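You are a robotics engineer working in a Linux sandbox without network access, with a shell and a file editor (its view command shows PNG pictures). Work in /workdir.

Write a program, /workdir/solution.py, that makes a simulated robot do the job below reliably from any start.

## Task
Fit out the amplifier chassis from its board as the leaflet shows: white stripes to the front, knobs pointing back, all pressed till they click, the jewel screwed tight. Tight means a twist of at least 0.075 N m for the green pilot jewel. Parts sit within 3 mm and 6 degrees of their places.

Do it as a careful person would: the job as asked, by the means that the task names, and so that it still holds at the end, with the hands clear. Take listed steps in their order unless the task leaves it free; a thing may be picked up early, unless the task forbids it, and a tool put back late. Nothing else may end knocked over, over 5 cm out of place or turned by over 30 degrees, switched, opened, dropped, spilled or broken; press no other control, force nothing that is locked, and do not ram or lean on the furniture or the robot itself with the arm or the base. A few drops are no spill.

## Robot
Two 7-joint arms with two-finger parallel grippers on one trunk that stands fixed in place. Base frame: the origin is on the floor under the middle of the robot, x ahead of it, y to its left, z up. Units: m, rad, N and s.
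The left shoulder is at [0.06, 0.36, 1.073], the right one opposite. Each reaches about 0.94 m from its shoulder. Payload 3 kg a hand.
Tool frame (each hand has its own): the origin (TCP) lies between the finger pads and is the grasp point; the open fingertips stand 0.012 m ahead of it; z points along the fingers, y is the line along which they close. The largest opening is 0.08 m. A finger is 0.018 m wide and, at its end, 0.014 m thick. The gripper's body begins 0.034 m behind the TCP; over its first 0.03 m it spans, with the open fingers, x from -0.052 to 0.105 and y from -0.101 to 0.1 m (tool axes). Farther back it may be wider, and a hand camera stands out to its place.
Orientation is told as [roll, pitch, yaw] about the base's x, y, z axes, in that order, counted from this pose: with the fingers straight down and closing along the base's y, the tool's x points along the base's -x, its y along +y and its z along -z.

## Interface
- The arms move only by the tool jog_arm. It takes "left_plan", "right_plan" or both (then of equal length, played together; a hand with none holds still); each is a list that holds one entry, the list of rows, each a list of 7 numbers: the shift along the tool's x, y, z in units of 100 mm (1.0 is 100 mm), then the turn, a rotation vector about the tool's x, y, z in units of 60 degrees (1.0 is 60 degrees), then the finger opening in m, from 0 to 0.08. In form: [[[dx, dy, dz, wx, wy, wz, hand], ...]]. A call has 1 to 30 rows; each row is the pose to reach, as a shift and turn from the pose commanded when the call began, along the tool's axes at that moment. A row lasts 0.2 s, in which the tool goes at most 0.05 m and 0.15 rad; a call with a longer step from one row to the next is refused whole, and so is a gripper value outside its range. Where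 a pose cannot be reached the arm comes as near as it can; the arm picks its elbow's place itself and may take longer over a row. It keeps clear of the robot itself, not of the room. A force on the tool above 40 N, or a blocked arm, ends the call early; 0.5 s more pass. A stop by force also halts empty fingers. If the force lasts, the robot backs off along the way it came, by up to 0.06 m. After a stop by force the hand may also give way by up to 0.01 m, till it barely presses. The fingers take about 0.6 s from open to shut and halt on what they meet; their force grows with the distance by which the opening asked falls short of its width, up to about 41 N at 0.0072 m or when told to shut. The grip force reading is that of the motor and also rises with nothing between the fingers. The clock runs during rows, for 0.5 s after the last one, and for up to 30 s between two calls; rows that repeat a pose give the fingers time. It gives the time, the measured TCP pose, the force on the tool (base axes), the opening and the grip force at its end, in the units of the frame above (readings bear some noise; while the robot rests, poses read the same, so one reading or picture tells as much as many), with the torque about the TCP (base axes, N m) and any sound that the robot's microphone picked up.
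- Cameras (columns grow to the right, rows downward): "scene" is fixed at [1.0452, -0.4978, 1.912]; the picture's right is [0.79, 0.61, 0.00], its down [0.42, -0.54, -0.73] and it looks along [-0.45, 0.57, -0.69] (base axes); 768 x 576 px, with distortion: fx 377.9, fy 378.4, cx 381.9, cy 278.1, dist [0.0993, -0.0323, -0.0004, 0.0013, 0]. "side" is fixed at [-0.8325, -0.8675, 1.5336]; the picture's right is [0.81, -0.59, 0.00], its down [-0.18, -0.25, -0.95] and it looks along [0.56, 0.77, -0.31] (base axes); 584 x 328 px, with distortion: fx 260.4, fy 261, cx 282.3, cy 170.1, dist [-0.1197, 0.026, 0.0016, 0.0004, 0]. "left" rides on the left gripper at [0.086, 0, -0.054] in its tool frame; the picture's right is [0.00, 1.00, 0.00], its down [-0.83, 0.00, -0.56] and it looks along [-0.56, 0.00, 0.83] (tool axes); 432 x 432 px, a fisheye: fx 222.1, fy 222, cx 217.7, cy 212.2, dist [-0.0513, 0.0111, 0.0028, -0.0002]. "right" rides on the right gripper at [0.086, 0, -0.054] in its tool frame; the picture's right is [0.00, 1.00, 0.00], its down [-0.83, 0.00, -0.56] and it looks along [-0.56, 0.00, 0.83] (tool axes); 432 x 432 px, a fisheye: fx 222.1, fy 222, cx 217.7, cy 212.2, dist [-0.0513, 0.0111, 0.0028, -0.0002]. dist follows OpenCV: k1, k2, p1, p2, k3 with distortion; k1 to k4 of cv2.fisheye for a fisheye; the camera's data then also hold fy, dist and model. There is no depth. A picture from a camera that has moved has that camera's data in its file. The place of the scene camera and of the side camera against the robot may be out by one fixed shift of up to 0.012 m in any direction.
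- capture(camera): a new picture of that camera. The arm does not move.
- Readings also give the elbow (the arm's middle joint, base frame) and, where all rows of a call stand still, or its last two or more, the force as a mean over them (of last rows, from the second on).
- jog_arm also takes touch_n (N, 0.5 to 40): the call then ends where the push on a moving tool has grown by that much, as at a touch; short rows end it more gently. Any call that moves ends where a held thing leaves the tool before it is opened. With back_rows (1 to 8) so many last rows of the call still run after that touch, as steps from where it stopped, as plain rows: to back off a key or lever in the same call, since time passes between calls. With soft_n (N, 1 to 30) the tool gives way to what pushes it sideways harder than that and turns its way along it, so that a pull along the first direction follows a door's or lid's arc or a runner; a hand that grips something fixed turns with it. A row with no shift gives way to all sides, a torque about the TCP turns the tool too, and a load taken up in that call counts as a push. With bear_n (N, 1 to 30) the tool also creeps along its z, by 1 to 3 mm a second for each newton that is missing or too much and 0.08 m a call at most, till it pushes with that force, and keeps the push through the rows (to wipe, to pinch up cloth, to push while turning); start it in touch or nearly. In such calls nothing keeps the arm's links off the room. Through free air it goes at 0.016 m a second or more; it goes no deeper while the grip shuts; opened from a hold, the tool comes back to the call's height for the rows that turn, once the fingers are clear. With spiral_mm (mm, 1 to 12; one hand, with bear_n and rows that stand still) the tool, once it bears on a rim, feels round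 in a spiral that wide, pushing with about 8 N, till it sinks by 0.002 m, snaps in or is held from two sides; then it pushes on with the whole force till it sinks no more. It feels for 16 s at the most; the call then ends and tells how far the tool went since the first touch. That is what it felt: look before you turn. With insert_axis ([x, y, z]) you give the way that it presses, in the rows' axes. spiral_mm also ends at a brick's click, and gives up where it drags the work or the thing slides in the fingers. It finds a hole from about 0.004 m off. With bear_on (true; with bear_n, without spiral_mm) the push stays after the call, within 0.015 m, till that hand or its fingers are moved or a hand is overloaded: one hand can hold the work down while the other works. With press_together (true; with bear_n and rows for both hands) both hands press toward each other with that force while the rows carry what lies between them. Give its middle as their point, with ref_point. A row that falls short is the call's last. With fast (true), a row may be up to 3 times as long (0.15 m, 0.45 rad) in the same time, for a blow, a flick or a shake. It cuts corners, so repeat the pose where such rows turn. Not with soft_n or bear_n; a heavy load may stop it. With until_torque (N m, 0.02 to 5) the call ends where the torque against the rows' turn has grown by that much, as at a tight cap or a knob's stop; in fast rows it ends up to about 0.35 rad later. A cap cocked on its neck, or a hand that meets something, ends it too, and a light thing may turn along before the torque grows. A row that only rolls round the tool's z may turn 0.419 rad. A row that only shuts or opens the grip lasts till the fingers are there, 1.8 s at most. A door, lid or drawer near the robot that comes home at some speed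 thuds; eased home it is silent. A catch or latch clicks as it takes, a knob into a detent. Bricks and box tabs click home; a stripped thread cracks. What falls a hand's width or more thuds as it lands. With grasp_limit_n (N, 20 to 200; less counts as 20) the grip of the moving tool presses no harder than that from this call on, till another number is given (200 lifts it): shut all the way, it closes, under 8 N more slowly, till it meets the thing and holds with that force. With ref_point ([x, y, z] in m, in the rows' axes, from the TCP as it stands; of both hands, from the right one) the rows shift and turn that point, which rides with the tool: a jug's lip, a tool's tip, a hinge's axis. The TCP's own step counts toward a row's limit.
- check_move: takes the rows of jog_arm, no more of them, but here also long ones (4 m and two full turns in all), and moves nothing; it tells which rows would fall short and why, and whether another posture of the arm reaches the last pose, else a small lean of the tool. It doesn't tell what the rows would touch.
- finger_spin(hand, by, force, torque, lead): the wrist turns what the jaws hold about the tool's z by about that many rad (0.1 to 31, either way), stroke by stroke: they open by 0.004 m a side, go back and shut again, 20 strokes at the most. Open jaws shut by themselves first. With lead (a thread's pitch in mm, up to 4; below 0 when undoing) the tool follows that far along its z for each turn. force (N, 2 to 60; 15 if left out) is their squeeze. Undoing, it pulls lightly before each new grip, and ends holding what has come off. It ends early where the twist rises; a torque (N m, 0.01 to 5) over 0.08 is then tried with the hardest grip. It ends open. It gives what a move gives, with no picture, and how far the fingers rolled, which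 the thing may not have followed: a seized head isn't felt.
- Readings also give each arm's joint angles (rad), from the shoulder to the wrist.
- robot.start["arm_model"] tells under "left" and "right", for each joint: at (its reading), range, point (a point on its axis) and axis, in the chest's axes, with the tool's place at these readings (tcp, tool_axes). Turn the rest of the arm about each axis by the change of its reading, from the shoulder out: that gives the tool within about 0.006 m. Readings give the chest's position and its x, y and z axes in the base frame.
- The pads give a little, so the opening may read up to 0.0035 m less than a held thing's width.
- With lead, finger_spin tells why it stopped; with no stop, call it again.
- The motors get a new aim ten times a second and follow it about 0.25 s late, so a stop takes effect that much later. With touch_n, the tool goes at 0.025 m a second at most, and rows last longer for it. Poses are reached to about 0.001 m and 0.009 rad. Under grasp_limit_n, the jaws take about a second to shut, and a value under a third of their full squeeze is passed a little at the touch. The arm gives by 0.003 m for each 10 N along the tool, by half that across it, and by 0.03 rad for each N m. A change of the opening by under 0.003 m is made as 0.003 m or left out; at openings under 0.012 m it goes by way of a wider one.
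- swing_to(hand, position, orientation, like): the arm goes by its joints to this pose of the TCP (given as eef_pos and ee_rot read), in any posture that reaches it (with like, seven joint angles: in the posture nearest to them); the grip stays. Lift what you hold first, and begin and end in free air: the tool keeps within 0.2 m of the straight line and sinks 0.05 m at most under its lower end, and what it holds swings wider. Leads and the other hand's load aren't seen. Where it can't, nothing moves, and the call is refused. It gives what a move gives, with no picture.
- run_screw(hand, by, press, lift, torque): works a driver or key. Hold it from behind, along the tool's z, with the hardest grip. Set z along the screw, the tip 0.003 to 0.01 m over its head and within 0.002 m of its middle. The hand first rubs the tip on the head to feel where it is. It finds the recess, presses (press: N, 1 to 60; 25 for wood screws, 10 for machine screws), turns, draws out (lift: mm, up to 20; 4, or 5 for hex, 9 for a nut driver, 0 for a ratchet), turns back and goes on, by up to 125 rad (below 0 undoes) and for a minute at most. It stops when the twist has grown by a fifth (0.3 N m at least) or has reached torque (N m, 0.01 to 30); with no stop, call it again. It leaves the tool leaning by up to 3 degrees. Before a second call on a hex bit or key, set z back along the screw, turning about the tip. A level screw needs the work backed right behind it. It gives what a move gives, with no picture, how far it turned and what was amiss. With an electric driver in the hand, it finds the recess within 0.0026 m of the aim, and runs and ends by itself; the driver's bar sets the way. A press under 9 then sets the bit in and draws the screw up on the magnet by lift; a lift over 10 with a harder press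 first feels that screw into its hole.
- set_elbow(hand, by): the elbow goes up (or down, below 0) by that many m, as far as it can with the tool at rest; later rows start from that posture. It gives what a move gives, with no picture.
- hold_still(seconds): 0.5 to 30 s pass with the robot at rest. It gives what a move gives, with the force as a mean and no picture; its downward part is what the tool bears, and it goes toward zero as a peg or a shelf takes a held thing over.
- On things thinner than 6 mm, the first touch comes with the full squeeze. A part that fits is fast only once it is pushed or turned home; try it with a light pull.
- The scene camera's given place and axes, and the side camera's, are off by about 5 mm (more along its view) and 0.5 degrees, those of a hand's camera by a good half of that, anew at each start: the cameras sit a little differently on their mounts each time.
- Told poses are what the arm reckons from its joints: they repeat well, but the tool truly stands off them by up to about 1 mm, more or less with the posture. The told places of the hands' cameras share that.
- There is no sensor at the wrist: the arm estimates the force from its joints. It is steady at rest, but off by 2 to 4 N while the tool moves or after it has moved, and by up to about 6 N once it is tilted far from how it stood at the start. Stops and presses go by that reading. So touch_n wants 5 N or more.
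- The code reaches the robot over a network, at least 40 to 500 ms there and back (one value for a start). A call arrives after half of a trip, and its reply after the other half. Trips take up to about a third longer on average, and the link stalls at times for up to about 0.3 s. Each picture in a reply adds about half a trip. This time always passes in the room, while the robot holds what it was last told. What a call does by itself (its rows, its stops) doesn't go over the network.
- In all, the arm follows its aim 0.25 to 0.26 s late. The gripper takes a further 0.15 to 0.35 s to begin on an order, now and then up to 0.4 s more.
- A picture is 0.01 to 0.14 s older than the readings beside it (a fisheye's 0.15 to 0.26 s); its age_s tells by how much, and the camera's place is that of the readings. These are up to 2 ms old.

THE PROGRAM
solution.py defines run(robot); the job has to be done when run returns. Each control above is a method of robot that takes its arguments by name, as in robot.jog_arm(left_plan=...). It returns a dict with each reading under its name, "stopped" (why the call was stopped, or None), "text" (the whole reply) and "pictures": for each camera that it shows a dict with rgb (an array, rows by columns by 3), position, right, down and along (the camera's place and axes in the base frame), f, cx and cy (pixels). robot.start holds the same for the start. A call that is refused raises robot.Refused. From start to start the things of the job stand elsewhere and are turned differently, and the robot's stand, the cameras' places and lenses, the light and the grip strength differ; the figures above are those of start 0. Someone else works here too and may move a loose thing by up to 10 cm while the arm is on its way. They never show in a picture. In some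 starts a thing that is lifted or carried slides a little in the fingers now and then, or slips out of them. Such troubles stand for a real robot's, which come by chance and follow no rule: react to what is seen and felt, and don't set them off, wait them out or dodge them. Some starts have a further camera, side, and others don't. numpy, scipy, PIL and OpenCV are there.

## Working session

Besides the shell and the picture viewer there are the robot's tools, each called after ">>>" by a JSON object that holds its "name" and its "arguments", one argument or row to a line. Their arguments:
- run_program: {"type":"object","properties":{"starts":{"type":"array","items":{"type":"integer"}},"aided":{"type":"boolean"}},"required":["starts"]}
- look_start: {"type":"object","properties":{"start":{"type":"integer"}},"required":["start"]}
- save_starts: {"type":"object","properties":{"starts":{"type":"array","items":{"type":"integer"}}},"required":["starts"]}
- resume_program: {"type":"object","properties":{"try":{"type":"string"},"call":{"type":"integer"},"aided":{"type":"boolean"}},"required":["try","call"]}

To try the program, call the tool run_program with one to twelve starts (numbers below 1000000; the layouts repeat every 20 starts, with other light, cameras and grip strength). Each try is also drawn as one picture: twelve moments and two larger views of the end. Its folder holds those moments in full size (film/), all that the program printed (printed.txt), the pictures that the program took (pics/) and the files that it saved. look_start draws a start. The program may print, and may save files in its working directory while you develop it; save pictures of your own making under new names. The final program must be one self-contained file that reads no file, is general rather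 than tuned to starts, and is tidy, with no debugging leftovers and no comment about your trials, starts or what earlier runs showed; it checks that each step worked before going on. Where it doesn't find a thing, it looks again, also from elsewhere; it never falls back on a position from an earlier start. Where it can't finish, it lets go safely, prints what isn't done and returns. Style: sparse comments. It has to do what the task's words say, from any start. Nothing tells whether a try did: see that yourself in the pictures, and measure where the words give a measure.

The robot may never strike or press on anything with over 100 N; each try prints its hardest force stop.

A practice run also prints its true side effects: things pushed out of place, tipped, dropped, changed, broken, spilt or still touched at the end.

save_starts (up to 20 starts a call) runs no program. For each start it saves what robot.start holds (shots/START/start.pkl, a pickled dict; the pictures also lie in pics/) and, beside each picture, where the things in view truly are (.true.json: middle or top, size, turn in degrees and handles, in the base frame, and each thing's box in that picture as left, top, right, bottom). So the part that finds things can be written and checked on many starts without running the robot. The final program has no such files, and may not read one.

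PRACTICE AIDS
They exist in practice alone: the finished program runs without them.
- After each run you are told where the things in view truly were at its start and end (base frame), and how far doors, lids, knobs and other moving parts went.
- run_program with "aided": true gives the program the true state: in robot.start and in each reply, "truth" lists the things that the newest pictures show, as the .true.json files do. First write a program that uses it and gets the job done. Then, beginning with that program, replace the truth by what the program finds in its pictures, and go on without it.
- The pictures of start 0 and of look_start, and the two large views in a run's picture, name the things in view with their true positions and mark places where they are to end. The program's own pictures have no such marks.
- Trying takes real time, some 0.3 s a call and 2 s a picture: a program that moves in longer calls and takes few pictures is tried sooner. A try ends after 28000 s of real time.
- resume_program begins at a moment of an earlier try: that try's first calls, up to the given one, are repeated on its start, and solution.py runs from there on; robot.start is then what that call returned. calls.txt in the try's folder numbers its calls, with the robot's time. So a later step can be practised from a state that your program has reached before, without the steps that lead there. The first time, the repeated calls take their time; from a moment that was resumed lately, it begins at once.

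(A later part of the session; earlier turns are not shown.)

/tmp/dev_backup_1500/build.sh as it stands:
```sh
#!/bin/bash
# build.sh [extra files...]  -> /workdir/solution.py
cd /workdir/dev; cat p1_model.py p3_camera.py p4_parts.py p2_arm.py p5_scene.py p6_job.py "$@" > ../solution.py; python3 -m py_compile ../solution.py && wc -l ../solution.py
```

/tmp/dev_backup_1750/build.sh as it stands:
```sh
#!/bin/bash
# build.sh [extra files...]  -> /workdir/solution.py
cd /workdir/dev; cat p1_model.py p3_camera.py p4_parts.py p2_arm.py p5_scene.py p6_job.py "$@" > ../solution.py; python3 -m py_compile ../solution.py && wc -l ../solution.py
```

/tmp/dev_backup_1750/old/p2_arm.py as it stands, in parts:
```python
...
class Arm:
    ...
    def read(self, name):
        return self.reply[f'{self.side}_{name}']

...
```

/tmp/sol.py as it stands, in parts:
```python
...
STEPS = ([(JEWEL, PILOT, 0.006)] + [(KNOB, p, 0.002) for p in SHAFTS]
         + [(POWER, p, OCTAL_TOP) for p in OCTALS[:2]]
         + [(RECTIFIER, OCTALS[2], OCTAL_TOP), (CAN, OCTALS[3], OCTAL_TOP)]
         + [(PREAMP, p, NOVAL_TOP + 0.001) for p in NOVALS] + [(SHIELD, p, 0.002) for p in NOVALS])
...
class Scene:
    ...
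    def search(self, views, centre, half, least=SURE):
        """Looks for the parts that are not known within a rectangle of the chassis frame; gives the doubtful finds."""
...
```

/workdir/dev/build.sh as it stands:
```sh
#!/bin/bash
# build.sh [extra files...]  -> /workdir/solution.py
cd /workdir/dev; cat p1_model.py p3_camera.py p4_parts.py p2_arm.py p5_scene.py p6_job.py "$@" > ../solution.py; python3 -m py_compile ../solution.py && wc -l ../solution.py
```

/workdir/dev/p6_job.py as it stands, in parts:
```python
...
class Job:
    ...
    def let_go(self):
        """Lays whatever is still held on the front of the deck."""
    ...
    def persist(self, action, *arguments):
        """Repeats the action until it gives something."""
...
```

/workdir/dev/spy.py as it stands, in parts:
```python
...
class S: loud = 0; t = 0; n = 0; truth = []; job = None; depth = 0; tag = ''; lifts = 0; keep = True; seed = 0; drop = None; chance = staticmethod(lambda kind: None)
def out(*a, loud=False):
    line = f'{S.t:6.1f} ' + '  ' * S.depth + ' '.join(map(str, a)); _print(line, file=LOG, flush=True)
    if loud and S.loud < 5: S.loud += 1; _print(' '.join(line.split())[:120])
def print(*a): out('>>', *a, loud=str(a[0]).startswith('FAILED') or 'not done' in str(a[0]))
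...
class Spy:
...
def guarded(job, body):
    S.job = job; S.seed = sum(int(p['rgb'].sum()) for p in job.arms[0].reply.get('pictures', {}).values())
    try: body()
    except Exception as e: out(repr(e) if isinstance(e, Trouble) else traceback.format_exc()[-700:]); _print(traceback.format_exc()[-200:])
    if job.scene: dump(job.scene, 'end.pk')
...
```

```bash
cd /workdir/dev; cat p4_parts.py
```

```text
# ---------------------------------------------------------------- finding the parts

# Colours against the deck's grey: log red/green, log blue/green, log brightness; then their spreads.
COLOURS = {
    'glass': ((0.03, -0.01, 0.20), (0.08, 0.08, 0.50)),
    'chrome': ((0.06, -0.04, 0.15), (0.08, 0.10, 0.70)),
    'steel': ((0.08, -0.08, 0.45), (0.07, 0.11, 0.50)),
    'black': ((0.10, -0.10, -1.2), (0.25, 0.30, 0.50)),
    'hollow': ((0.25, -0.35, -0.9), (0.30, 0.40, 0.55)),
    'brown': ((0.44, -0.40, -0.4), (0.12, 0.20, 0.60)),
    'oxblood': ((0.58, -0.22, -0.6), (0.20, 0.25, 0.60)),
    'blue': ((-0.12, 0.48, -0.2), (0.20, 0.25, 0.70)),
    'green': ((-0.80, -0.62, -0.2), (0.35, 0.30, 0.70)),
    'mirror': ((0.17, -0.25, 0.1), (0.20, 0.25, 0.90))}


def dome(radius, foot, top, colour):
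    return [(radius * np.cos(a), foot + (top - foot) * np.sin(a), colour) for a in rad(np.arange(15, 91, 15))]


# Outlines from the middle of the seat to the top, in mm: radius, height, colour on the way there.
PROFILES = {
    JEWEL: [(5, 0, 'hollow'), (10.5, 0, 'mirror'), (10.5, 9.5, 'mirror'), (8, 10, 'mirror')] + dome(8, 10, 17.4, 'green'),
    KNOB: [(10.8, 0, 'oxblood'), (10.5, 17.7, 'oxblood'), (0, 17.7, 'oxblood')],
    POWER: [(16, 0, 'black'), (16, 20, 'black'), (16, 69, 'glass'), (16, 73, 'chrome')] + dome(16, 73, 89, 'chrome'),
    RECTIFIER: [(16, 0, 'hollow'), (16, 22, 'brown'), (15, 22, 'brown'), (15, 56, 'glass')] + dome(15, 56, 68.4, 'chrome'),
    CAN: [(17, 0, 'black'), (17, 5, 'black'), (17, 62, 'blue'), (14.6, 63, 'blue'), (0, 63, 'steel')],
    PREAMP: [(10.5, 0, 'glass'), (10.5, 36, 'glass'), (10.5, 38.5, 'chrome')] + dome(10.5, 38.5, 45, 'chrome'),
    SHIELD: [(12.5, 0, 'hollow'), (13.8, 0, 'steel'), (13.6, 62, 'steel'), (7, 62, 'steel'), (0, 62, 'hollow')]}


@cache
def skin(kind):
    """Sample points of a kind: on its flanks, round its rims and on its faces."""
    flanks, rims, faces = [], [], []
    a, before, was = np.zeros(2), None, None
    for *b, colour in PROFILES[kind]:
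        b = np.array(b) / 1000
        length = np.linalg.norm(b - a)
        normal = unit(b - a)[::-1] * [1, -1]
        if before is not None and (colour != was or normal @ before < 0.9):
            rims += [(*a, angle, *before, *normal) for angle in np.arange(0, 6.28, 0.006 / max(a[0], 0.006))]
        count = int(np.ceil(length / 0.005))
        for t in (np.arange(count) + 0.5) / count:
            r, h = a + t * (b - a)
            flanks += [(r, h, side, *normal, length / count) for side in (-1, 1) if normal[0] > 0.1]
            faces += [(r, h, angle, *normal, r * length / count, *np.ravel(COLOURS[colour]))
                      for angle in rad(np.arange(0, 360, 45) + 22.5 * (len(faces) % 16 > 0))]
        a, before, was = b, normal, colour
    return [np.array(rows).T for rows in (flanks, rims, faces)]


def evidence(kind, view, seats, axes, rough=False):
    """For each pose: how well the edges and the colours agree, and the share of the part that is in the picture."""
    flanks, rims, faces = (rows[:, ::3 if rough else 1] for rows in skin(kind))
    slopes = view.broad_slopes if rough else view.slopes
    seats, axes = seats[:, None], axes[:, None]
    to_eye = view.eye - seats
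    up = (to_eye * axes).sum(-1)
    front = unit(to_eye - up[..., None] * axes)
    out, side = (to_eye * front).sum(-1), np.cross(axes, front)

    def place(r, h, angle):
        radial = np.cos(angle)[..., None] * front + np.sin(angle)[..., None] * side
        return seats + r[:, None] * radial + h[:, None] * axes, radial

    def facing(r, h, angle, normal):
        return normal[0] * (out * np.cos(angle) - r) + normal[1] * (up - h)

    r, h, sign, *normal, length = flanks
    cosine = (r - normal[1] * (up - h) / normal[0]) / (out + 1e-9)
    flank, radial = place(r, h, sign * np.arccos(np.clip(cosine, -1, 1)))
    flank_way = np.cross(normal[0][:, None] * radial + normal[1][:, None] * axes, unit(view.eye - flank))
    r, h, angle = rims[:3]
    rim, radial = place(r, h, angle)
    shows = np.maximum(facing(r, h, angle, rims[3:5]), facing(r, h, angle, rims[5:7])) > 0
    points, ways = np.concatenate([flank, rim], 1), np.concatenate([flank_way, np.cross(axes, radial)], 1)
    weight = np.concatenate([(np.abs(cosine) < 1) * length, shows * 0.004], 1)
    pixels = view.project(points)
    tu, tv = np.moveaxis(unit(view.project(points + 0.001 * ways) - pixels), -1, 0)
    (uu, uv, vv), valid = (np.moveaxis(x, -1, 0) for x in view.pick(pixels, slopes, view.valid[..., None]))
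    across = np.sqrt(np.maximum(tv * tv * uu - 2 * tu * tv * uv + tu * tu * vv, 0))
    along = np.sqrt(np.maximum(uu + vv - across ** 2, 0))
    seen = weight * valid[0]
    edges = (seen * (across - along) / (across + along + 0.08)).sum(1) / (seen.sum(1) + 1e-9)

    r, h, angle, *normal, area = faces[:6]
    tones, valid = view.sample(place(r, h, angle)[0], view.tones, view.valid)
    area = area * np.maximum(facing(r, h, angle, normal), 0) * valid
    alike = np.exp(-0.5 * (((tones - view.camera.grey - faces[6:9].T) / faces[9:].T) ** 2).sum(-1))
    patches = faces[6][:, None] == np.unique(faces[6])
    sizes = np.sqrt(area @ patches) + 1e-9
    return edges, ((area * alike) @ patches / sizes).sum(1) / sizes.sum(1), seen.sum(1) / (weight.sum(1) + 1e-9)


def likeness(kind, views, seats, axes, colour_weight=0.5, rough=False):
    total = shown = 0
    for view in views:
        edges, colours, share = evidence(kind, view, seats, axes, rough)
        total, shown = total + share * (edges + colour_weight * colours), shown + share
    return total / np.maximum(shown, 0.6 * min(len(views), 2))


def refine(kind, views, seat, axis, shifts, leans=(), pivot=0.0, rounds=7, count=120, colour_weight=0.3):
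    """(likeness, seat, axis) of the best pose within about those shifts and leans of the given one."""
    moves = np.array([[*s, 0, 0, 0] for s in shifts] + [[0, 0, 0, *lean] for lean in leans])
    rng = np.random.default_rng(0)
    mean, spread = np.zeros(len(moves)), np.eye(len(moves))
    for _ in range(rounds):
        tries = np.vstack([mean, rng.multivariate_normal(mean, spread, count)])
        axes = unit(axis + tries @ moves[:, 3:])
        seats = seat + tries @ moves[:, :3] + pivot * (axis - axes)
        scores = likeness(kind, views, seats, axes, colour_weight)
        top = tries[np.argsort(0.003 * (tries ** 2).sum(1) - scores)[:count // 10]]
        mean, spread = top.mean(0), np.cov(top.T).reshape(spread.shape) + 0.1 * spread
    return scores[0], seats[0], axes[0]


def hunt(kind, views, seats, axes, count):
    """The best few of many poses, by a rough look, as (seat, axis)."""
    scores = np.concatenate([likeness(kind, views, seats[k:k + 1500], axes[k:k + 1500], 1.0, True)
                             for k in range(0, len(seats), 1500)])
    middles, found = seats + axes * kind.height / 2, []
    for _ in range(count):
        k = scores.argmax()
        found.append((seats[k], axes[k]))
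        scores[(np.linalg.norm(middles - middles[k], axis=1) < 0.015) & (axes @ axes[k] > 0.85)] = -1
    return found


def locate(kind, views, seat, axis):
    """(likeness, seat, axis) of a part that lies about there, one way round or the other."""
    return max((refine(kind, views, end, way, 0.002 * np.eye(3), 0.08 * ring(way, rad([0, 90])), kind.height / 2, colour_weight=1)
                for end, way in ((seat, axis), (seat + kind.height * axis, -axis))), key=lambda found: found[0])


def in_hand(view, pose, load):
    """The load as the picture shows it: a held part slides along its axis, and a tall one swings between the pads."""
    kind, axes = load.part.kind, tool_axes(pose)

    def moved(slides, swings):
        turns = Rotation.from_rotvec(np.multiply.outer(swings, [0, 1, 0]))
        return turns.apply(load.seat + np.multiply.outer(slides, load.axis)), turns.apply(load.axis)

    slides, swings, *play = lattice(np.arange(-20, 15) / 1000, [0.0] if kind.squat else rad(np.arange(-20, 21, 2)),
                                    [-0.001, 0, 0.001], [-0.0004, 0.0004], [0.0]).reshape(-1, 5).T
    seats, ways = moved(slides, swings)
    scores = likeness(kind, [view], pose[:3] + (seats + np.transpose(play)) @ axes.T, ways @ axes.T, 0.3)
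    slides, swings = slides * (np.abs(slides) > 0.0025), swings * (np.abs(swings) > rad(5))
    k = (scores - (slides != 0) * (10 * np.abs(slides) - 0.01) - 0.03 * (swings != 0)).argmax()
    return Load(load.part, *moved(slides[k], swings[k])) if scores[k] > 0.35 else load


def pointer(view, seat, axis):
    """(turn, weight) of a knob's yellow pointer."""
    top = seat + (KNOB.height + 0.0003) * axis
    outward, sideways = np.linspace(0.002, 0.0085, 14), np.linspace(-0.0024, 0.0024, 25)

    def yellow(points):
        tones, valid = view.sample(points, view.tones, view.valid)
        return (tones @ [-1.0, -1.0, 0.4]) * (valid.min() > 0.99)

    angles = rad(np.arange(0, 360, 4))
    rays = np.median(yellow(top + outward[:, None, None] * ring(axis, angles)), 0)
    turn = angles[rays.argmax()]
    if rays.max() - np.median(rays) < 0.5:
        return 0.0, 0.0
    for _ in range(3):
        along, across = ring(axis, turn + np.array([0, np.pi / 2]))
        band = yellow(top + outward[:, None, None] * along + sideways[:, None] * across)
        band = np.maximum(band - (band.max(1, keepdims=True) + np.median(rays)) / 2, 1e-9)
        slope, offset = np.polyfit(outward, band @ sideways / band.sum(1), 1)
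        turn, top = turn + slope, top + offset * across
    return wrap(turn), 0.01 * max(unit(view.eye - top) @ axis, 0) ** 2 / ((view.eye - top) ** 2).sum()


def stripe(kind, view, seat, axis):
    """(turn, weight) of a valve's or the can's white stripe."""
    angles = rad(np.arange(0, 360, 2))
    heights = np.linspace(0.012, 0.05, 12) if kind is CAN else np.linspace(0.004, 0.017, 8)
    radial = ring(axis, angles)
    points = seat + heights[:, None, None] * axis + (kind.radius + 0.0009) * radial
    tones, valid = view.sample(points, view.tones, view.valid)
    tones = tones - view.camera.grey
    white = np.median(tones[..., 2] - np.abs(tones[..., :2]).sum(-1), 0)
    to_eye = view.eye - points.mean(0)
    facing = (radial * unit(to_eye - np.outer(to_eye @ axis, axis))).sum(-1)
    flank = np.maximum(np.roll(white, 9), np.roll(white, -9))
    ridge = np.where((facing > 0.45) & (valid.mean(0) > 0.7), white - flank, 0)
    k = ridge.argmax()
    if ridge[k] < 0.5:
        return 0.0, 0.0
    near = np.arange(k - 9, k + 10)
    bright = np.maximum(white.take(near, mode='wrap') - white[k] + 0.6 * ridge[k], 0)
    return wrap(rad(2 * np.average(near, weights=bright)) + np.pi), min(ridge[k], 1.2) * facing[k] ** 4 * 0.02 / (to_eye[k] ** 2).sum()


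def read_turn(kind, view, seat, axis):
    """The mark is read against the outline in the same picture, so that the camera's own error drops out."""
    sideways = unit(np.cross(axis, view.eye - seat))
    if kind is KNOB:
        return pointer(view, refine(kind, [view], seat, axis, 0.0007 * np.eye(3)[:2], rounds=4, count=60)[1], axis)
    _, seat, axis = refine(kind, [view], seat, axis, [0.0007 * sideways], [0.008 * sideways], rounds=4, count=60)
    return stripe(kind, view, seat, axis)


def spot_leaflet(views, chassis):
    """(contrast, frame) of the white panel that leans beside the board."""
    depth, width, height = LEAFLET
    ups, acrosses = np.linspace(0.02, 0.9, 16), np.linspace(0.01, 0.3, 12)

    def border(sign, inset):
        up, across = np.r_[ups, 0 * acrosses + inset / height], np.r_[0 * ups + inset / width, acrosses]
        return np.c_[(up - 0.5) * depth, sign * (across - 0.5) * width, up * height]

    def contrast(view, middles, sign, yaw):
        (inner, seen), (outer, _) = (view.sample(middles + border(sign, inset) @ yawed(yaw).T, view.tones, view.valid)
                                     for inset in (0.004, -0.004))
        return (np.clip((inner - outer) @ [-1.0, 1.0, 1.0], -1, 1) * seen).mean(1)

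    found = []
    for sign in (1, -1):
        middles = chassis.world(plan_grid(0.14, 0.06, 0.003).reshape(-1, 1, 3) + [0, sign * (BOARD[1][1] + width / 2 + 0.04), BENCH_LEVEL])
        near = [v for v in views if sign * chassis.local(v.eye)[1] > 0.1]
        for yaw in chassis.yaw + rad(np.arange(-12, 13, 1.5)):
            scores = sum(contrast(view, middles, sign, yaw) for view in near) / len(near)
            found.append((scores.max(), Frame(middles[scores.argmax(), 0], yaw)))
    return max(found, key=lambda f: f[0])
```

```bash
cd /workdir/runs; for f in 012_start3/printed.txt 013_start5/log.txt 013_start6/log.txt; do echo == $f; grep -n -B4 -A2 -i -E 'slipped|left the' $f | cut -c1-220 | head -16; done; for s in 25 28 30; do echo == $s; awk '/DROP/{d=1} /slipped/{ if(!d){print p3; print p2; print p1; print} d=0} {p3=p2;p2=p1;p1=$0}' 027_start$s/log.txt | cut -c1-220; done; ls 028_start32 029_start32; cat 028_start32/printed.txt
```

```text
== 012_start3/printed.txt
63-  grip: t=206.2 p=[0.8271, 0.2893, 0.9789] F=[-0.5, 0.0, -1.2] w=0.0316
64-  lift: t=208.0 p=[0.8269, 0.2893, 1.0041] F=[-0.7, 0.4, -2.3] w=0.0316
65-    true lifted #26: off [ 0.1 -0.3 -0.1] yaw -115.0 tilt 0 
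66-  TRAVEL False 0.0010871402628512827 1.1360000000000001 [0.827 0.289 1.136] [0.817 0.02  1.121]
67:  travel: t=209.4 p=[0.8272, 0.2891, 1.1056] F=[1.1, -0.9, -1.5] w=0.0 stopped in row 4 (left hand): the held thing left the tool; the commanded pose is now the measured one
68-    true over #27: off [  66.8   20.9 -185.6] yaw -53.0 tilt 104 !!!!
69-  touch 28.1: t=220.5 p=[0.821, 0.112, 1.0551] F=[-0.8, 0.0, 3.1] w=0.0 stopped in row 19 (left hand): the force on the tool changed by as much as was asked; the commanded pose now l
== 013_start5/log.txt
163-  lift: t=396.8 p=[0.7511, -0.2263, 0.9589] F=[-1.1, -0.3, -0.4] w=0.0281
164-    true lifted shield #54: off [-0.1  0.3  0.1] yaw -90.0 tilt 0 
165-  OFFSET [-0.5  2.   0. ] 2.1
166-  TRAVEL !!!! False 0.014929377735262261 [ 0.75  -0.227  1.069] [ 0.74650581 -0.02795898  1.069     ]
167:  travel: t=398.7 p=[0.7507, -0.2272, 1.0645] F=[-1.0, -0.1, -0.6] w=0.0 stopped in row 4 (right hand): the held thing left the tool; the commanded pose is now the measured one
168-    true over shield #55: off [  -0.7  -54.8 -117.5] yaw -90.0 tilt 0 !!!!
169-  LOST !!!!: t=401.3 p=[0.7507, -0.2271, 1.0644] F=[-1.1, -0.1, -0.5] w=0.0
== 013_start6/log.txt
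63-  grip: t=291.0 p=[0.8272, 0.365, 0.9793] F=[-1.1, -0.4, -1.4] w=0.0317
64-  lift: t=293.1 p=[0.8274, 0.365, 1.0046] F=[0.8, 0.3, -1.7] w=0.0317
65-    true lifted power valve #22: off [-0.4  0.  -0.6] yaw -110.0 tilt 0 
66-  TRAVEL !!!! False 0.025536723783736837 [0.827 0.365 1.004] [0.826 0.29  0.998]
67:  travel: t=295.6 p=[0.826, 0.2899, 0.9979] F=[-0.5, 0.0, -0.2] w=0.0 stopped in row 6 (left hand): the held thing left the tool; the commanded pose is now the measured one
68-    true over power valve #23: off [  0.   83.1 -68.9] yaw 175.0 tilt 92 !!!!
69-  LOST !!!!: t=298.9 p=[0.826, 0.29, 0.9979] F=[-0.5, 0.2, -0.2] w=0.0
== 25
 684.9 plan #89 (1s) power valve [818.4 287.3 908.9] left take/put/tilt/turn [-55.   0.  20.   0.] rest None mark -55 0.54
 687.0 take power valve #90 [817.4 287.4 978.9][-55  20   0] err [-0.6  0.4 -0.6] truth yaw -57 tilt 0 est -55.3 w 1.47
 695.0   . l {} [ 816.9  287.1 1074.5] [-1.6, -1.5, 0.7] 0.0216 stopped in row 4 (left hand): the held thing left the tool; the commanded p 
 697.3 >> the power valve slipped out of the fingers; trying again
1233.7 plan #148 (0s) shield [ 751.5 -285.3  894.9] right take/put/tilt/turn [ 0. 31.  0. 31.] rest None mark 0 0.00
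1238.3 take shield #149 [ 751.7 -285.4  946.9][0 0 0] err [-1.3  0.6 -0.1] truth yaw 1 tilt 0
1245.8   . r {} [ 751.5 -276.8 1066.8] [0.0, -1.8, 0.4] 0.0 stopped in row 6 (right hand): the held thing left the tool; the commanded  
1245.8 >> the shield slipped out of the fingers; trying again
== 28
 953.0 plan #94 (1s) filter can [751.3 289.1 909.6] left take/put/tilt/turn [-50.  55.   0.   0.] rest None mark -105 0.06
 959.4 take filter can #95 [750.8 289.2 959.6][-50   0   0] err [-0.2 -0.8  0.6] truth yaw 253 tilt 0 est -104.9 w 0.06
 966.7   . l {} [750.5 289.2 985.1] [-0.3, 0.9, 0.0] 0.0232 stopped in row 6 (left hand): the held thing left the tool; the commanded p 
 971.9 >> the filter can slipped out of the fingers; trying again
== 30
 997.3 plan #100 (0s) shield [ 749.3 -226.8  895.6] right take/put/tilt/turn [-40.  35.   0.  75.] rest None mark 0 0.00
1001.0 take shield #101 [ 749.7 -227.   947.6][-40   0   0] err [-0.3  0.   0.6] truth yaw 0 tilt 0
1009.3   . r {} [ 749.  -175.5 1067.7] [0.6, -1.6, -0.2] 0.0 heard: thud stopped in row 8 (right hand): the held thing left the tool; the commanded  !!
1009.3 >> the shield slipped out of the fingers; trying again
028_start32:
calls.txt
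film
film.png
pics
printed.txt
solution.py

029_start32:
calls.txt
end.pk
film
film.png
log.txt
pics
printed.txt
s011.pk
s014.pk
solution.py
v001.pkl
v002.pkl
v003.pkl
v004.pkl
v005.pkl
v006.pkl
v007.pkl
v008.pkl
v009.pkl
v010.pkl
v011.pkl
v012.pkl
v013.pkl
v014.pkl
v015.pkl
v016.pkl
v017.pkl
v018.pkl
v019.pkl
v020.pkl
v021.pkl
the jewel does not show in its place; not done: jewel, knob, knob, power valve, power valve, rectifier, filter can, preamp valve, preamp valve, preamp valve, shield, shield, shield
```

```bash
cd /workdir/dev; cat > drops.py <<'E'


CHANCE, REACH = 0.75, 0.15
def run(robot):
    job = Job(Spy(robot))
    def body():
        rng = np.random.default_rng(S.seed); armed = [False]
        def chance(kind):
            if armed[0] and S.tag == 'pick':
                armed[0] = False; return rng.uniform(0.005, REACH)
        S.chance = chance
        job.persist(job.survey)
        for kind, place, height in STEPS:
            armed[0] = rng.random() < CHANCE; out('STEP', kind.name, armed[0])
            try: job.persist(job.advance, kind, np.array([*place, height])); print('fitted', kind.name)
            except Trouble as t:
                print('FAILED', t); job.stops = 0; job.let_go()
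        job.persist(job.stand_clear)
    guarded(job, body)
E
sed -i 's/if loud and S.loud < 5/if loud and S.loud < 2/' spy.py; ./build.sh spy.py drops.py
```

```text
1820 ../solution.py
```

>>> {"name": "run_program", "arguments": {
  "starts": [39,40,41,42,43,44,45,46],
  "aided": true
}}

```text
start 39: the program ran to its end; ended at 1074 s after 480 calls; force stops 0; side effects: va can on the floor; picture: runs/036_start39/film.png
truly, at the start (base frame, m): blue filter can middle [0.75, 0.365, 0.934], turned -65.0 degrees; brown-based rectifier valve middle [0.75, 0.29, 0.937], turned -120.0 degrees; tall power valve middle [0.825, 0.29, 0.947], turned -75.0 degrees; tall power valve middle [0.825, 0.365, 0.947], turned -110.0 degrees; small preamp valve middle [0.825, -0.172, 0.924], turned -90.0 degrees; small preamp valve middle [0.825, -0.227, 0.924], turned -90.0 degrees; small preamp valve middle [0.825, -0.282, 0.924], turned -90.0 degrees; valve shield middle [0.75, -0.172, 0.926], turned -90.0 degrees; valve shield middle [0.75, -0.227, 0.926], turned -90.0 degrees; valve shield middle [0.75, -0.282, 0.926], turned -90.0 degrees; oxblood pointer knob middle [0.68, 0.29, 0.904], turned -50.0 degrees; oxblood pointer knob middle [0.68, 0.365, 0.904], turned -115.0 degrees; green pilot jewel middle [0.68, -0.225, 0.903], turned -90.0 degrees; amplifier chassis middle [0.763, 0.05, 0.954], turned -90.0 degrees; flux cleaner spray trigger middle [0.955, -0.39, 1.06], turned to -0.0 degrees (shut 0.0, open 20.0); amplifier kit board middle [0.755, 0.05, 0.894], turned -90.0 degrees
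truly, at the end (base frame, m): blue filter can middle [1.047, -0.281, 0.016], turned -54.0 degrees; brown-based rectifier valve middle [0.748, 0.125, 0.985], turned -91.0 degrees; tall power valve middle [0.816, 0.09, 0.995], turned -91.0 degrees; tall power valve middle [0.924, 0.339, 0.896], turned 179.0 degrees; small preamp valve middle [0.748, 0.025, 0.975], turned -110.0 degrees; small preamp valve middle [0.747, -0.031, 0.975], turned -92.0 degrees; small preamp valve middle [0.748, -0.085, 0.975], turned -55.0 degrees; valve shield middle [0.793, -0.154, 0.909], turned -71.0 degrees; valve shield middle [0.747, 0.025, 0.976], turned -12.0 degrees; valve shield middle [0.747, -0.03, 0.976], turned -57.0 degrees; oxblood pointer knob middle [0.697, 0.0, 0.954], turned -90.0 degrees; oxblood pointer knob middle [0.698, -0.06, 0.954], turned -90.0 degrees; green pilot jewel middle [0.697, 0.16, 0.955], turned -167.0 degrees; amplifier chassis middle [0.763, 0.05, 0.954], turned -90.0 degrees; amplifier kit board middle [0.755, 0.05, 0.894], turned -90.0 degrees; flux cleaner spray trigger middle [0.955, -0.39, 1.06], turned to -0.0 degrees (shut 0.0, open 20.0)
truly, parts that move: flux cleaner spray trigger turns from 0 (shut) to 20 (open) degrees: -0 at the start, -0 to -0 on the way, -0 at the end; tester bay spring contact slides from 0 (shut) to 5 (open) mm: -0 at the start, -0 to -0 on the way, -0 at the end; cell tester test button slides from 0 (shut) to 4 (open) mm: -0 at the start, -0 to -0 on the way, -0 at the end
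562.5 >> FAILED there is no way to move the power valve
815.3 >> FAILED no filter can was found

start 40: the program ran to its end; ended at 983 s after 498 calls; force stops 0; side effects: none; picture: runs/036_start40/film.png
truly, at the start (base frame, m): blue filter can middle [0.75, 0.365, 0.934], turned -65.0 degrees; brown-based rectifier valve middle [0.75, 0.29, 0.937], turned -120.0 degrees; tall power valve middle [0.825, 0.29, 0.947], turned -75.0 degrees; tall power valve middle [0.825, 0.365, 0.947], turned -110.0 degrees; small preamp valve middle [0.825, -0.172, 0.924], turned -90.0 degrees; small preamp valve middle [0.825, -0.227, 0.924], turned -90.0 degrees; small preamp valve middle [0.825, -0.282, 0.924], turned -90.0 degrees; valve shield middle [0.75, -0.172, 0.926], turned -90.0 degrees; valve shield middle [0.75, -0.227, 0.926], turned -90.0 degrees; valve shield middle [0.75, -0.282, 0.926], turned -90.0 degrees; oxblood pointer knob middle [0.68, 0.29, 0.904], turned -50.0 degrees; oxblood pointer knob middle [0.68, 0.365, 0.904], turned -115.0 degrees; green pilot jewel middle [0.68, -0.225, 0.903], turned -90.0 degrees; amplifier chassis middle [0.763, 0.05, 0.954], turned -90.0 degrees; amplifier kit board middle [0.755, 0.05, 0.894], turned -90.0 degrees
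truly, at the end (base frame, m): blue filter can middle [0.747, 0.195, 0.982], turned -91.0 degrees; brown-based rectifier valve middle [0.748, 0.125, 0.985], turned -90.0 degrees; tall power valve middle [0.816, 0.09, 0.995], turned -92.0 degrees; tall power valve middle [0.816, 0.02, 0.995], turned -92.0 degrees; small preamp valve middle [0.781, -0.185, 0.905], turned 165.0 degrees; small preamp valve middle [0.747, -0.03, 0.975], turned -76.0 degrees; valve shield middle [0.747, 0.025, 0.976], turned -100.0 degrees; valve shield middle [0.747, -0.03, 0.976], turned -11.0 degrees; valve shield middle [0.747, -0.085, 0.976], turned -49.0 degrees; oxblood pointer knob middle [0.697, 0.0, 0.954], turned -88.0 degrees; oxblood pointer knob middle [0.697, -0.06, 0.954], turned -92.0 degrees; green pilot jewel middle [0.697, 0.16, 0.955], turned -169.0 degrees; amplifier chassis middle [0.763, 0.05, 0.954], turned -90.0 degrees; amplifier kit board middle [0.755, 0.05, 0.894], turned -90.0 degrees; flux cleaner spray trigger middle [0.955, -0.39, 1.06], turned to -0.0 degrees (shut 0.0, open 20.0); amplifier leaflet middle [0.737, 0.646, 1.013], turned -91.0 degrees
truly, parts that move: flux cleaner spray trigger turns from 0 (shut) to 20 (open) degrees: -0 at the start, -0 to -0 on the way, -0 at the end; cell tester test button slides from 0 (shut) to 4 (open) mm: -0 at the start, -0 to -0 on the way, -0 at the end; tester bay spring contact slides from 0 (shut) to 5 (open) mm: -0 at the start, -0 to -0 on the way, -0 at the end
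837.2 >> FAILED there is no way to move the preamp valve

start 41: the program ran to its end; ended at 2606 s after 1203 calls; force stops 2, the hardest at 43 N; side effects: va can on the floor; picture: runs/036_start41/film.png
truly, at the start (base frame, m): blue filter can middle [0.75, 0.365, 0.934], turned -65.0 degrees; brown-based rectifier valve middle [0.75, 0.29, 0.937], turned -120.0 degrees; tall power valve middle [0.825, 0.29, 0.947], turned -75.0 degrees; tall power valve middle [0.825, 0.365, 0.947], turned -110.0 degrees; small preamp valve middle [0.825, -0.172, 0.924], turned -90.0 degrees; small preamp valve middle [0.825, -0.227, 0.924], turned -90.0 degrees; small preamp valve middle [0.825, -0.282, 0.924], turned -90.0 degrees; valve shield middle [0.75, -0.172, 0.926], turned -90.0 degrees; valve shield middle [0.75, -0.227, 0.926], turned -90.0 degrees; valve shield middle [0.75, -0.282, 0.926], turned -90.0 degrees; oxblood pointer knob middle [0.68, 0.29, 0.904], turned -50.0 degrees; oxblood pointer knob middle [0.68, 0.365, 0.904], turned -115.0 degrees; green pilot jewel middle [0.68, -0.225, 0.903], turned -90.0 degrees; amplifier chassis middle [0.763, 0.05, 0.954], turned -90.0 degrees; amplifier kit board middle [0.755, 0.05, 0.894], turned -90.0 degrees
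truly, at the end (base frame, m): blue filter can middle [0.736, 0.633, 0.016], turned 48.0 degrees; brown-based rectifier valve middle [0.748, 0.125, 0.985], turned -90.0 degrees; tall power valve middle [0.817, 0.09, 0.995], turned -88.0 degrees; tall power valve middle [0.816, 0.02, 0.995], turned -92.0 degrees; small preamp valve middle [0.774, -0.157, 0.905], turned 4.0 degrees; small preamp valve middle [0.747, 0.025, 0.975], turned -85.0 degrees; small preamp valve middle [0.747, -0.03, 0.975], turned -71.0 degrees; valve shield middle [0.71, 0.066, 0.957], turned 0.0 degrees; valve shield middle [0.754, -0.231, 0.917], turned -5.0 degrees; valve shield middle [0.747, -0.085, 0.976], turned -60.0 degrees; oxblood pointer knob middle [0.706, 0.349, 0.904], turned -50.0 degrees; oxblood pointer knob middle [0.697, 0.0, 0.954], turned -91.0 degrees; green pilot jewel middle [0.697, 0.16, 0.955], turned -150.0 degrees; amplifier chassis middle [0.763, 0.05, 0.954], turned -90.0 degrees; amplifier kit board middle [0.755, 0.05, 0.894], turned -90.0 degrees; flux cleaner spray trigger middle [0.955, -0.39, 1.06], turned to -0.0 degrees (shut 0.0, open 20.0)
truly, parts that move: flux cleaner spray trigger turns from 0 (shut) to 20 (open) degrees: -0 at the start, -0 to -0 on the way, -0 at the end; cell tester test button slides from 0 (shut) to 4 (open) mm: -0 at the start, -0 to -0 on the way, -0 at the end; tester bay spring contact slides from 0 (shut) to 5 (open) mm: -0 at the start, -0 to -0 on the way, -0 at the end
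496.7 >> FAILED there is no way to move the knob
825.5 >> FAILED no filter can was found

start 42: the program ran to its end; ended at 1291 s after 608 calls; force stops 2, the hardest at 42 N; side effects: va pre2 is still touched; picture: runs/036_start42/film.png
truly, at the start (base frame, m): blue filter can middle [0.75, 0.365, 0.934], turned -65.0 degrees; brown-based rectifier valve middle [0.75, 0.29, 0.937], turned -120.0 degrees; tall power valve middle [0.825, 0.29, 0.947], turned -75.0 degrees; tall power valve middle [0.825, 0.365, 0.947], turned -110.0 degrees; small preamp valve middle [0.825, -0.172, 0.924], turned -90.0 degrees; small preamp valve middle [0.825, -0.227, 0.924], turned -90.0 degrees; small preamp valve middle [0.825, -0.282, 0.924], turned -90.0 degrees; valve shield middle [0.75, -0.172, 0.926], turned -90.0 degrees; valve shield middle [0.75, -0.227, 0.926], turned -90.0 degrees; valve shield middle [0.75, -0.282, 0.926], turned -90.0 degrees; oxblood pointer knob middle [0.68, 0.29, 0.904], turned -50.0 degrees; oxblood pointer knob middle [0.68, 0.365, 0.904], turned -115.0 degrees; green pilot jewel middle [0.68, -0.225, 0.903], turned -90.0 degrees; amplifier chassis middle [0.763, 0.05, 0.954], turned -90.0 degrees; amplifier kit board middle [0.755, 0.05, 0.894], turned -90.0 degrees; flux cleaner spray trigger middle [0.955, -0.389, 1.06], turned to -0.0 degrees (shut 0.0, open 20.0)
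truly, at the end (base frame, m): blue filter can middle [0.747, 0.195, 0.982], turned -90.0 degrees; brown-based rectifier valve middle [0.746, 0.125, 0.985], turned -90.0 degrees; tall power valve middle [0.816, 0.09, 0.995], turned -92.0 degrees; tall power valve middle [0.815, 0.02, 0.995], turned -91.0 degrees; small preamp valve middle [0.747, 0.025, 0.975], turned -101.0 degrees; small preamp valve middle [0.747, -0.03, 0.975], turned -89.0 degrees; small preamp valve middle [0.66, 0.1, 1.098], turned 162.0 degrees; valve shield middle [0.75, -0.172, 0.926], turned -89.0 degrees; valve shield middle [0.75, -0.228, 0.926], turned -90.0 degrees; valve shield middle [0.75, -0.282, 0.926], turned -90.0 degrees; oxblood pointer knob middle [0.697, -0.06, 0.954], turned -90.0 degrees; oxblood pointer knob middle [0.697, 0.0, 0.954], turned -91.0 degrees; green pilot jewel middle [0.697, 0.16, 0.955], turned -163.0 degrees; amplifier chassis middle [0.763, 0.05, 0.954], turned -90.0 degrees; amplifier kit board middle [0.755, 0.05, 0.894], turned -90.0 degrees; amplifier valve middle [0.94, 0.0, 0.921], turned -180.0 degrees
truly, parts that move: flux cleaner spray trigger turns from 0 (shut) to 20 (open) degrees: -0 at the start, -0 to -0 on the way, -0 at the end; cell tester test button slides from 0 (shut) to 4 (open) mm: -0 at the start, -0 to -0 on the way, -0 at the end; tester bay spring contact slides from 0 (shut) to 5 (open) mm: -0 at the start, -0 to -0 on the way, -0 at the end
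1282.5 >> FAILED the preamp valve cannot be handed over
^^^^^^
  File "solution.py", line 1174, in go
    raise (Setback if self.stops < 4 else Trouble)(f'the {arm.side} arm was stopped on its way')
<run_path>.Setback: the right arm was stopped on its way

start 43: the program ran to its end; ended at 1425 s after 662 calls; force stops 0; side effects: none; picture: runs/036_start43/film.png
truly, at the start (base frame, m): blue filter can middle [0.75, 0.365, 0.934], turned -65.0 degrees; brown-based rectifier valve middle [0.75, 0.29, 0.937], turned -120.0 degrees; tall power valve middle [0.825, 0.29, 0.947], turned -75.0 degrees; tall power valve middle [0.825, 0.365, 0.947], turned -110.0 degrees; small preamp valve middle [0.825, -0.172, 0.924], turned -90.0 degrees; small preamp valve middle [0.825, -0.227, 0.924], turned -90.0 degrees; small preamp valve middle [0.825, -0.282, 0.924], turned -90.0 degrees; valve shield middle [0.75, -0.172, 0.926], turned -90.0 degrees; valve shield middle [0.75, -0.227, 0.926], turned -90.0 degrees; valve shield middle [0.75, -0.282, 0.926], turned -90.0 degrees; oxblood pointer knob middle [0.68, 0.29, 0.904], turned -50.0 degrees; oxblood pointer knob middle [0.68, 0.365, 0.904], turned -115.0 degrees; green pilot jewel middle [0.68, -0.225, 0.903], turned -90.0 degrees; amplifier chassis middle [0.763, 0.05, 0.954], turned -90.0 degrees; flux cleaner spray trigger middle [0.955, -0.39, 1.06], turned to -0.0 degrees (shut 0.0, open 20.0)
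truly, at the end (base frame, m): blue filter can middle [0.79, 0.293, 0.911], turned -162.0 degrees; brown-based rectifier valve middle [0.748, 0.125, 0.985], turned -90.0 degrees; tall power valve middle [0.816, 0.09, 0.995], turned -93.0 degrees; tall power valve middle [0.816, 0.02, 0.995], turned -91.0 degrees; valve shield middle [0.747, 0.025, 0.976], turned -130.0 degrees; valve shield middle [0.747, -0.03, 0.976], turned -13.0 degrees; valve shield middle [0.747, -0.085, 0.976], turned -60.0 degrees; oxblood pointer knob middle [0.697, 0.0, 0.954], turned -90.0 degrees; oxblood pointer knob middle [0.697, -0.06, 0.954], turned -91.0 degrees; green pilot jewel middle [0.697, 0.16, 0.955], turned -148.0 degrees; amplifier chassis middle [0.763, 0.05, 0.954], turned -90.0 degrees; amplifier kit board middle [0.755, 0.05, 0.894], turned -90.0 degrees; amplifier leaflet middle [0.752, 0.642, 1.013], turned -93.0 degrees; pedal enclosure middle [0.925, -0.24, 0.895], turned 180.0 degrees
truly, parts that move: flux cleaner spray trigger turns from 0 (shut) to 20 (open) degrees: -0 at the start, -0 to -0 on the way, -0 at the end; cell tester test button slides from 0 (shut) to 4 (open) mm: -0 at the start, -0 to -0 on the way, -0 at the end; tester bay spring contact slides from 0 (shut) to 5 (open) mm: -0 at the start, -0 to -0 on the way, -0 at the end
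1131.2 >> FAILED there is no way to move the filter can

start 44: the program ran to its end; ended at 1441 s after 680 calls; force stops 2, the hardest at 43 N; side effects: none; picture: runs/036_start44/film.png
truly, at the start (base frame, m): blue filter can middle [0.75, 0.365, 0.934], turned -65.0 degrees; brown-based rectifier valve middle [0.75, 0.29, 0.937], turned -120.0 degrees; tall power valve middle [0.825, 0.29, 0.947], turned -75.0 degrees; tall power valve middle [0.825, 0.365, 0.947], turned -110.0 degrees; small preamp valve middle [0.825, -0.172, 0.924], turned -90.0 degrees; small preamp valve middle [0.825, -0.227, 0.924], turned -90.0 degrees; small preamp valve middle [0.825, -0.282, 0.924], turned -90.0 degrees; valve shield middle [0.75, -0.172, 0.926], turned -90.0 degrees; valve shield middle [0.75, -0.227, 0.926], turned -90.0 degrees; valve shield middle [0.75, -0.282, 0.926], turned -90.0 degrees; oxblood pointer knob middle [0.68, 0.29, 0.904], turned -50.0 degrees; oxblood pointer knob middle [0.68, 0.365, 0.904], turned -115.0 degrees; green pilot jewel middle [0.68, -0.225, 0.903], turned -90.0 degrees; amplifier chassis middle [0.763, 0.05, 0.954], turned -90.0 degrees
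truly, at the end (base frame, m): blue filter can middle [0.747, 0.195, 0.982], turned -91.0 degrees; brown-based rectifier valve middle [0.712, 0.081, 0.958], turned 10.0 degrees; tall power valve middle [0.79, 0.311, 0.911], turned 178.0 degrees; tall power valve middle [0.819, 0.09, 0.996], turned -90.0 degrees; small preamp valve middle [0.747, -0.085, 0.975], turned 135.0 degrees; valve shield middle [0.747, 0.025, 0.976], turned -102.0 degrees; valve shield middle [0.747, -0.03, 0.976], turned -60.0 degrees; valve shield middle [0.747, -0.085, 0.976], turned 105.0 degrees; oxblood pointer knob middle [0.697, 0.0, 0.954], turned -90.0 degrees; oxblood pointer knob middle [0.697, -0.06, 0.954], turned -91.0 degrees; green pilot jewel middle [0.697, 0.16, 0.955], turned -153.0 degrees; amplifier chassis middle [0.763, 0.05, 0.954], turned -90.0 degrees; amplifier kit board middle [0.755, 0.05, 0.894], turned -90.0 degrees; flux cleaner spray trigger middle [0.955, -0.39, 1.06], turned to -0.0 degrees (shut 0.0, open 20.0); amplifier leaflet middle [0.745, 0.642, 1.013], turned -88.0 degrees; pedal enclosure middle [0.925, -0.24, 0.895], turned 180.0 degrees
truly, parts that move: flux cleaner spray trigger turns from 0 (shut) to 20 (open) degrees: -0 at the start, -0 to -0 on the way, -0 at the end; cell tester test button slides from 0 (shut) to 4 (open) mm: -0 at the start, -0 to -0 on the way, -0 at the end; tester bay spring contact slides from 0 (shut) to 5 (open) mm: -0 at the start, -0 to -0 on the way, -0 at the end
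645.4 >> FAILED there is no way to move the power valve
708.9 >> FAILED the rectifier cannot be handed over

start 45: the program ran to its end; ended at 1560 s after 749 calls; force stops 0; side effects: none; picture: runs/036_start45/film.png
truly, at the start (base frame, m): blue filter can middle [0.75, 0.365, 0.934], turned -65.0 degrees; brown-based rectifier valve middle [0.75, 0.29, 0.937], turned -120.0 degrees; tall power valve middle [0.825, 0.29, 0.947], turned -75.0 degrees; tall power valve middle [0.825, 0.365, 0.947], turned -110.0 degrees; small preamp valve middle [0.825, -0.172, 0.924], turned -90.0 degrees; small preamp valve middle [0.825, -0.227, 0.924], turned -90.0 degrees; small preamp valve middle [0.825, -0.282, 0.924], turned -90.0 degrees; valve shield middle [0.75, -0.172, 0.926], turned -90.0 degrees; valve shield middle [0.75, -0.227, 0.926], turned -90.0 degrees; valve shield middle [0.75, -0.282, 0.926], turned -90.0 degrees; oxblood pointer knob middle [0.68, 0.29, 0.904], turned -50.0 degrees; oxblood pointer knob middle [0.68, 0.365, 0.904], turned -115.0 degrees; green pilot jewel middle [0.68, -0.225, 0.903], turned -90.0 degrees; amplifier chassis middle [0.763, 0.05, 0.954], turned -90.0 degrees; amplifier kit board middle [0.755, 0.05, 0.894], turned -90.0 degrees
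truly, at the end (base frame, m): blue filter can middle [0.747, 0.195, 0.982], turned -91.0 degrees; brown-based rectifier valve middle [0.747, 0.125, 0.985], turned -90.0 degrees; tall power valve middle [0.816, 0.09, 0.995], turned -93.0 degrees; tall power valve middle [0.816, 0.02, 0.995], turned -89.0 degrees; small preamp valve middle [0.709, 0.068, 0.953], turned -179.0 degrees; valve shield middle [0.747, 0.025, 0.976], turned -104.0 degrees; valve shield middle [0.747, -0.03, 0.976], turned -42.0 degrees; valve shield middle [0.747, -0.085, 0.976], turned 25.0 degrees; oxblood pointer knob middle [0.697, 0.0, 0.954], turned -90.0 degrees; oxblood pointer knob middle [0.697, -0.06, 0.954], turned -90.0 degrees; green pilot jewel middle [0.697, 0.16, 0.955], turned 138.0 degrees; amplifier chassis middle [0.763, 0.05, 0.954], turned -90.0 degrees; amplifier kit board middle [0.755, 0.05, 0.894], turned -90.0 degrees; flux cleaner spray trigger middle [0.955, -0.389, 1.06], turned to -0.0 degrees (shut 0.0, open 20.0); amplifier leaflet middle [0.746, 0.641, 1.013], turned -92.0 degrees; pedal enclosure middle [0.925, -0.24, 0.895], turned -180.0 degrees
truly, parts that move: flux cleaner spray trigger turns from 0 (shut) to 20 (open) degrees: -0 at the start, -0 to -0 on the way, -0 at the end; tester bay spring contact slides from 0 (shut) to 5 (open) mm: -0 at the start, -0 to -0 on the way, -0 at the end; cell tester test button slides from 0 (shut) to 4 (open) mm: -0 at the start, -0 to -0 on the way, -0 at the end
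1205.5 >> FAILED the preamp valve cannot be handed over

start 46: the program ran to its end; ended at 1333 s after 653 calls; force stops 0; side effects: none; picture: runs/036_start46/film.png
truly, at the start (base frame, m): blue filter can middle [0.75, 0.365, 0.934], turned -65.0 degrees; brown-based rectifier valve middle [0.75, 0.29, 0.937], turned -120.0 degrees; tall power valve middle [0.825, 0.29, 0.947], turned -75.0 degrees; tall power valve middle [0.825, 0.365, 0.947], turned -110.0 degrees; small preamp valve middle [0.825, -0.172, 0.924], turned -90.0 degrees; small preamp valve middle [0.825, -0.227, 0.924], turned -90.0 degrees; small preamp valve middle [0.825, -0.282, 0.924], turned -90.0 degrees; valve shield middle [0.75, -0.172, 0.926], turned -90.0 degrees; valve shield middle [0.75, -0.227, 0.926], turned -90.0 degrees; valve shield middle [0.75, -0.282, 0.926], turned -90.0 degrees; oxblood pointer knob middle [0.68, 0.29, 0.904], turned -50.0 degrees; oxblood pointer knob middle [0.68, 0.365, 0.904], turned -115.0 degrees; green pilot jewel middle [0.68, -0.225, 0.903], turned -90.0 degrees; amplifier chassis middle [0.763, 0.05, 0.954], turned -90.0 degrees
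truly, at the end (base frame, m): blue filter can middle [0.747, 0.195, 0.982], turned -90.0 degrees; brown-based rectifier valve middle [0.747, 0.125, 0.985], turned -89.0 degrees; tall power valve middle [0.816, 0.09, 0.995], turned -92.0 degrees; tall power valve middle [0.83, 0.361, 0.924], turned 165.0 degrees; small preamp valve middle [0.747, 0.025, 0.975], turned -74.0 degrees; small preamp valve middle [0.747, -0.03, 0.975], turned -90.0 degrees; small preamp valve middle [0.794, -0.237, 0.905], turned -165.0 degrees; valve shield middle [0.775, -0.158, 0.909], turned -119.0 degrees; valve shield middle [0.747, 0.025, 0.976], turned -10.0 degrees; valve shield middle [0.747, -0.03, 0.976], turned -55.0 degrees; oxblood pointer knob middle [0.724, 0.331, 0.904], turned -49.0 degrees; oxblood pointer knob middle [0.697, 0.0, 0.954], turned -92.0 degrees; green pilot jewel middle [0.697, 0.16, 0.955], turned -153.0 degrees; amplifier chassis middle [0.763, 0.05, 0.954], turned -90.0 degrees; amplifier kit board middle [0.755, 0.05, 0.894], turned -90.0 degrees; flux cleaner spray trigger middle [0.955, -0.39, 1.06], turned to -0.0 degrees (shut 0.0, open 20.0)
truly, parts that move: flux cleaner spray trigger turns from 0 (shut) to 20 (open) degrees: -0 at the start, -0 to -0 on the way, -0 at the end; cell tester test button slides from 0 (shut) to 4 (open) mm: -0 at the start, -0 to -0 on the way, -0 at the end; tester bay spring contact slides from 0 (shut) to 5 (open) mm: -0 at the start, -0 to -0 on the way, -0 at the end
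378.1 >> FAILED there is no way to move the knob
486.6 >> FAILED there is no way to move the power valve
```

```bash
cd /workdir/dev; cat > /tmp/outc.py <<'E'
import re,glob,sys
tot={}
for f in sorted(glob.glob(f'/workdir/runs/{sys.argv[1]}_start*/log.txt')):
    L=open(f).read().split('\n'); steps=[]
    for l in L:
        if 'STEP' in l: steps.append([l])
        elif steps: steps[-1].append(l)
    for st in steps:
        t='\n'.join(st); kind=' '.join(st[0].split()[2:-1]); n=t.count('slipped'); fail=re.search('FAILED (.*)',t)
        if not n and not fail: continue
        a=tot.setdefault(kind,[0,0]); a[0]+=1; a[1]+=bool(fail)
        found=re.findall(r'found (.*?) \[(.*?)\] (\[.*?\])? ?err \[(.*?)\] truth yaw (\S+) tilt (\S+)',t)
        acts=''.join({'lift':'L','drag':'D','make_room':'R','hand_over':'H','stow':'S'}[m] for m in re.findall(r'^ *[\d.]+ +(lift|drag|make_room|hand_over|stow) (?:!!|left|right|$)',t,re.M))
        f0=found[0] if found else None
        if fail or len(acts)>6 or len(sys.argv)>2: print(f[-10:-8],st[0].split()[0],kind,'slips',n,f0 and (' '.join(f0[1].split()),f0[2],f0[5]),acts[:30],fail.group(1) if fail else 'ok')
print(tot)
E
python3 /tmp/outc.py 036
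```

```text
39 527.5 power valve slips 1 ('926.2 301.1 894.4', '[-0.04, 1.0, 0.04]', '91') LDLR there is no way to move the power valve
39 638.8 filter can slips 1 None  no filter can was found
39 1067.5 shield slips 0 None LDLR there is no way to move the shield
40 837.2 preamp valve slips 0 None LDLR there is no way to move the preamp valve
41 496.7 knob slips 0 None LDLR there is no way to move the knob
41 656.7 filter can slips 1 None  no filter can was found
41 1076.5 preamp valve slips 0 ('773.6 -136.5 905.7', '[-0.01, -1.0, 0.03]', '91') LDLRLDLDLR there is no way to move the preamp valve
41 1138.5 shield slips 1 ('690.8 30.1 944.1', '', '0')  too many tries failed
41 2021.6 shield slips 1 ('707.8 79.5 944.1', '', '0') LDLDLDLDLLDLHHHHHHHHHHHHHHHHHH too many tries failed
42 1082.8 preamp valve slips 1 ('780.8 -199.5 904.3', '[-1.0, -0.0, -0.0]', '91') LDLDLDLDLLH the preamp valve cannot be handed over
43 579.6 filter can slips 2 ('720.6 256.9 912.3', '[1.0, 0.0, 0.0]', '90') LDLDLDLLLHHSLDLDLDLLHHSSLDLR there is no way to move the filter can
44 573.0 power valve slips 1 ('746.6 339.6 911.9', '[-0.88, -0.47, -0.06]', '92') LDLRLDLDLR there is no way to move the power valve
44 645.4 rectifier slips 0 ('747. 339.9 912.4', '[-0.87, -0.48, -0.11]', '92') LLHH the rectifier cannot be handed over
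44 920.0 preamp valve slips 1 ('785.1 -246.8 904.5', '[-0.96, -0.27, 0.08]', '91') LDLDLLHHS ok
45 1056.7 preamp valve slips 0 ('731.3 -146.7 905.4', '[-1.0, -0.0, -0.0]', '91') LDLDLDLLHH the preamp valve cannot be handed over
46 378.1 knob slips 0 None LDLR there is no way to move the knob
46 459.0 power valve slips 1 ('821.7 324.3 925.', '[0.21, 0.98, -0.05]', '91') LDLR there is no way to move the power valve
46 756.1 filter can slips 1 ('714.6 260.2 913.', '[0.99, -0.12, -0.03]', '90') LDLDLDLLHHS ok
46 1133.6 preamp valve slips 1 ('799.6 -256.7 905.3', '[-0.28, 0.96, 0.0]', '91') LDLR there is no way to move the preamp valve
46 1325.8 shield slips 0 None LDLR there is no way to move the shield
{'jewel': [6, 0], 'power valve': [9, 3], 'rectifier': [7, 1], 'filter can': [6, 3], 'preamp valve': [17, 5], 'shield': [16, 4], 'knob': [7, 2]}
```

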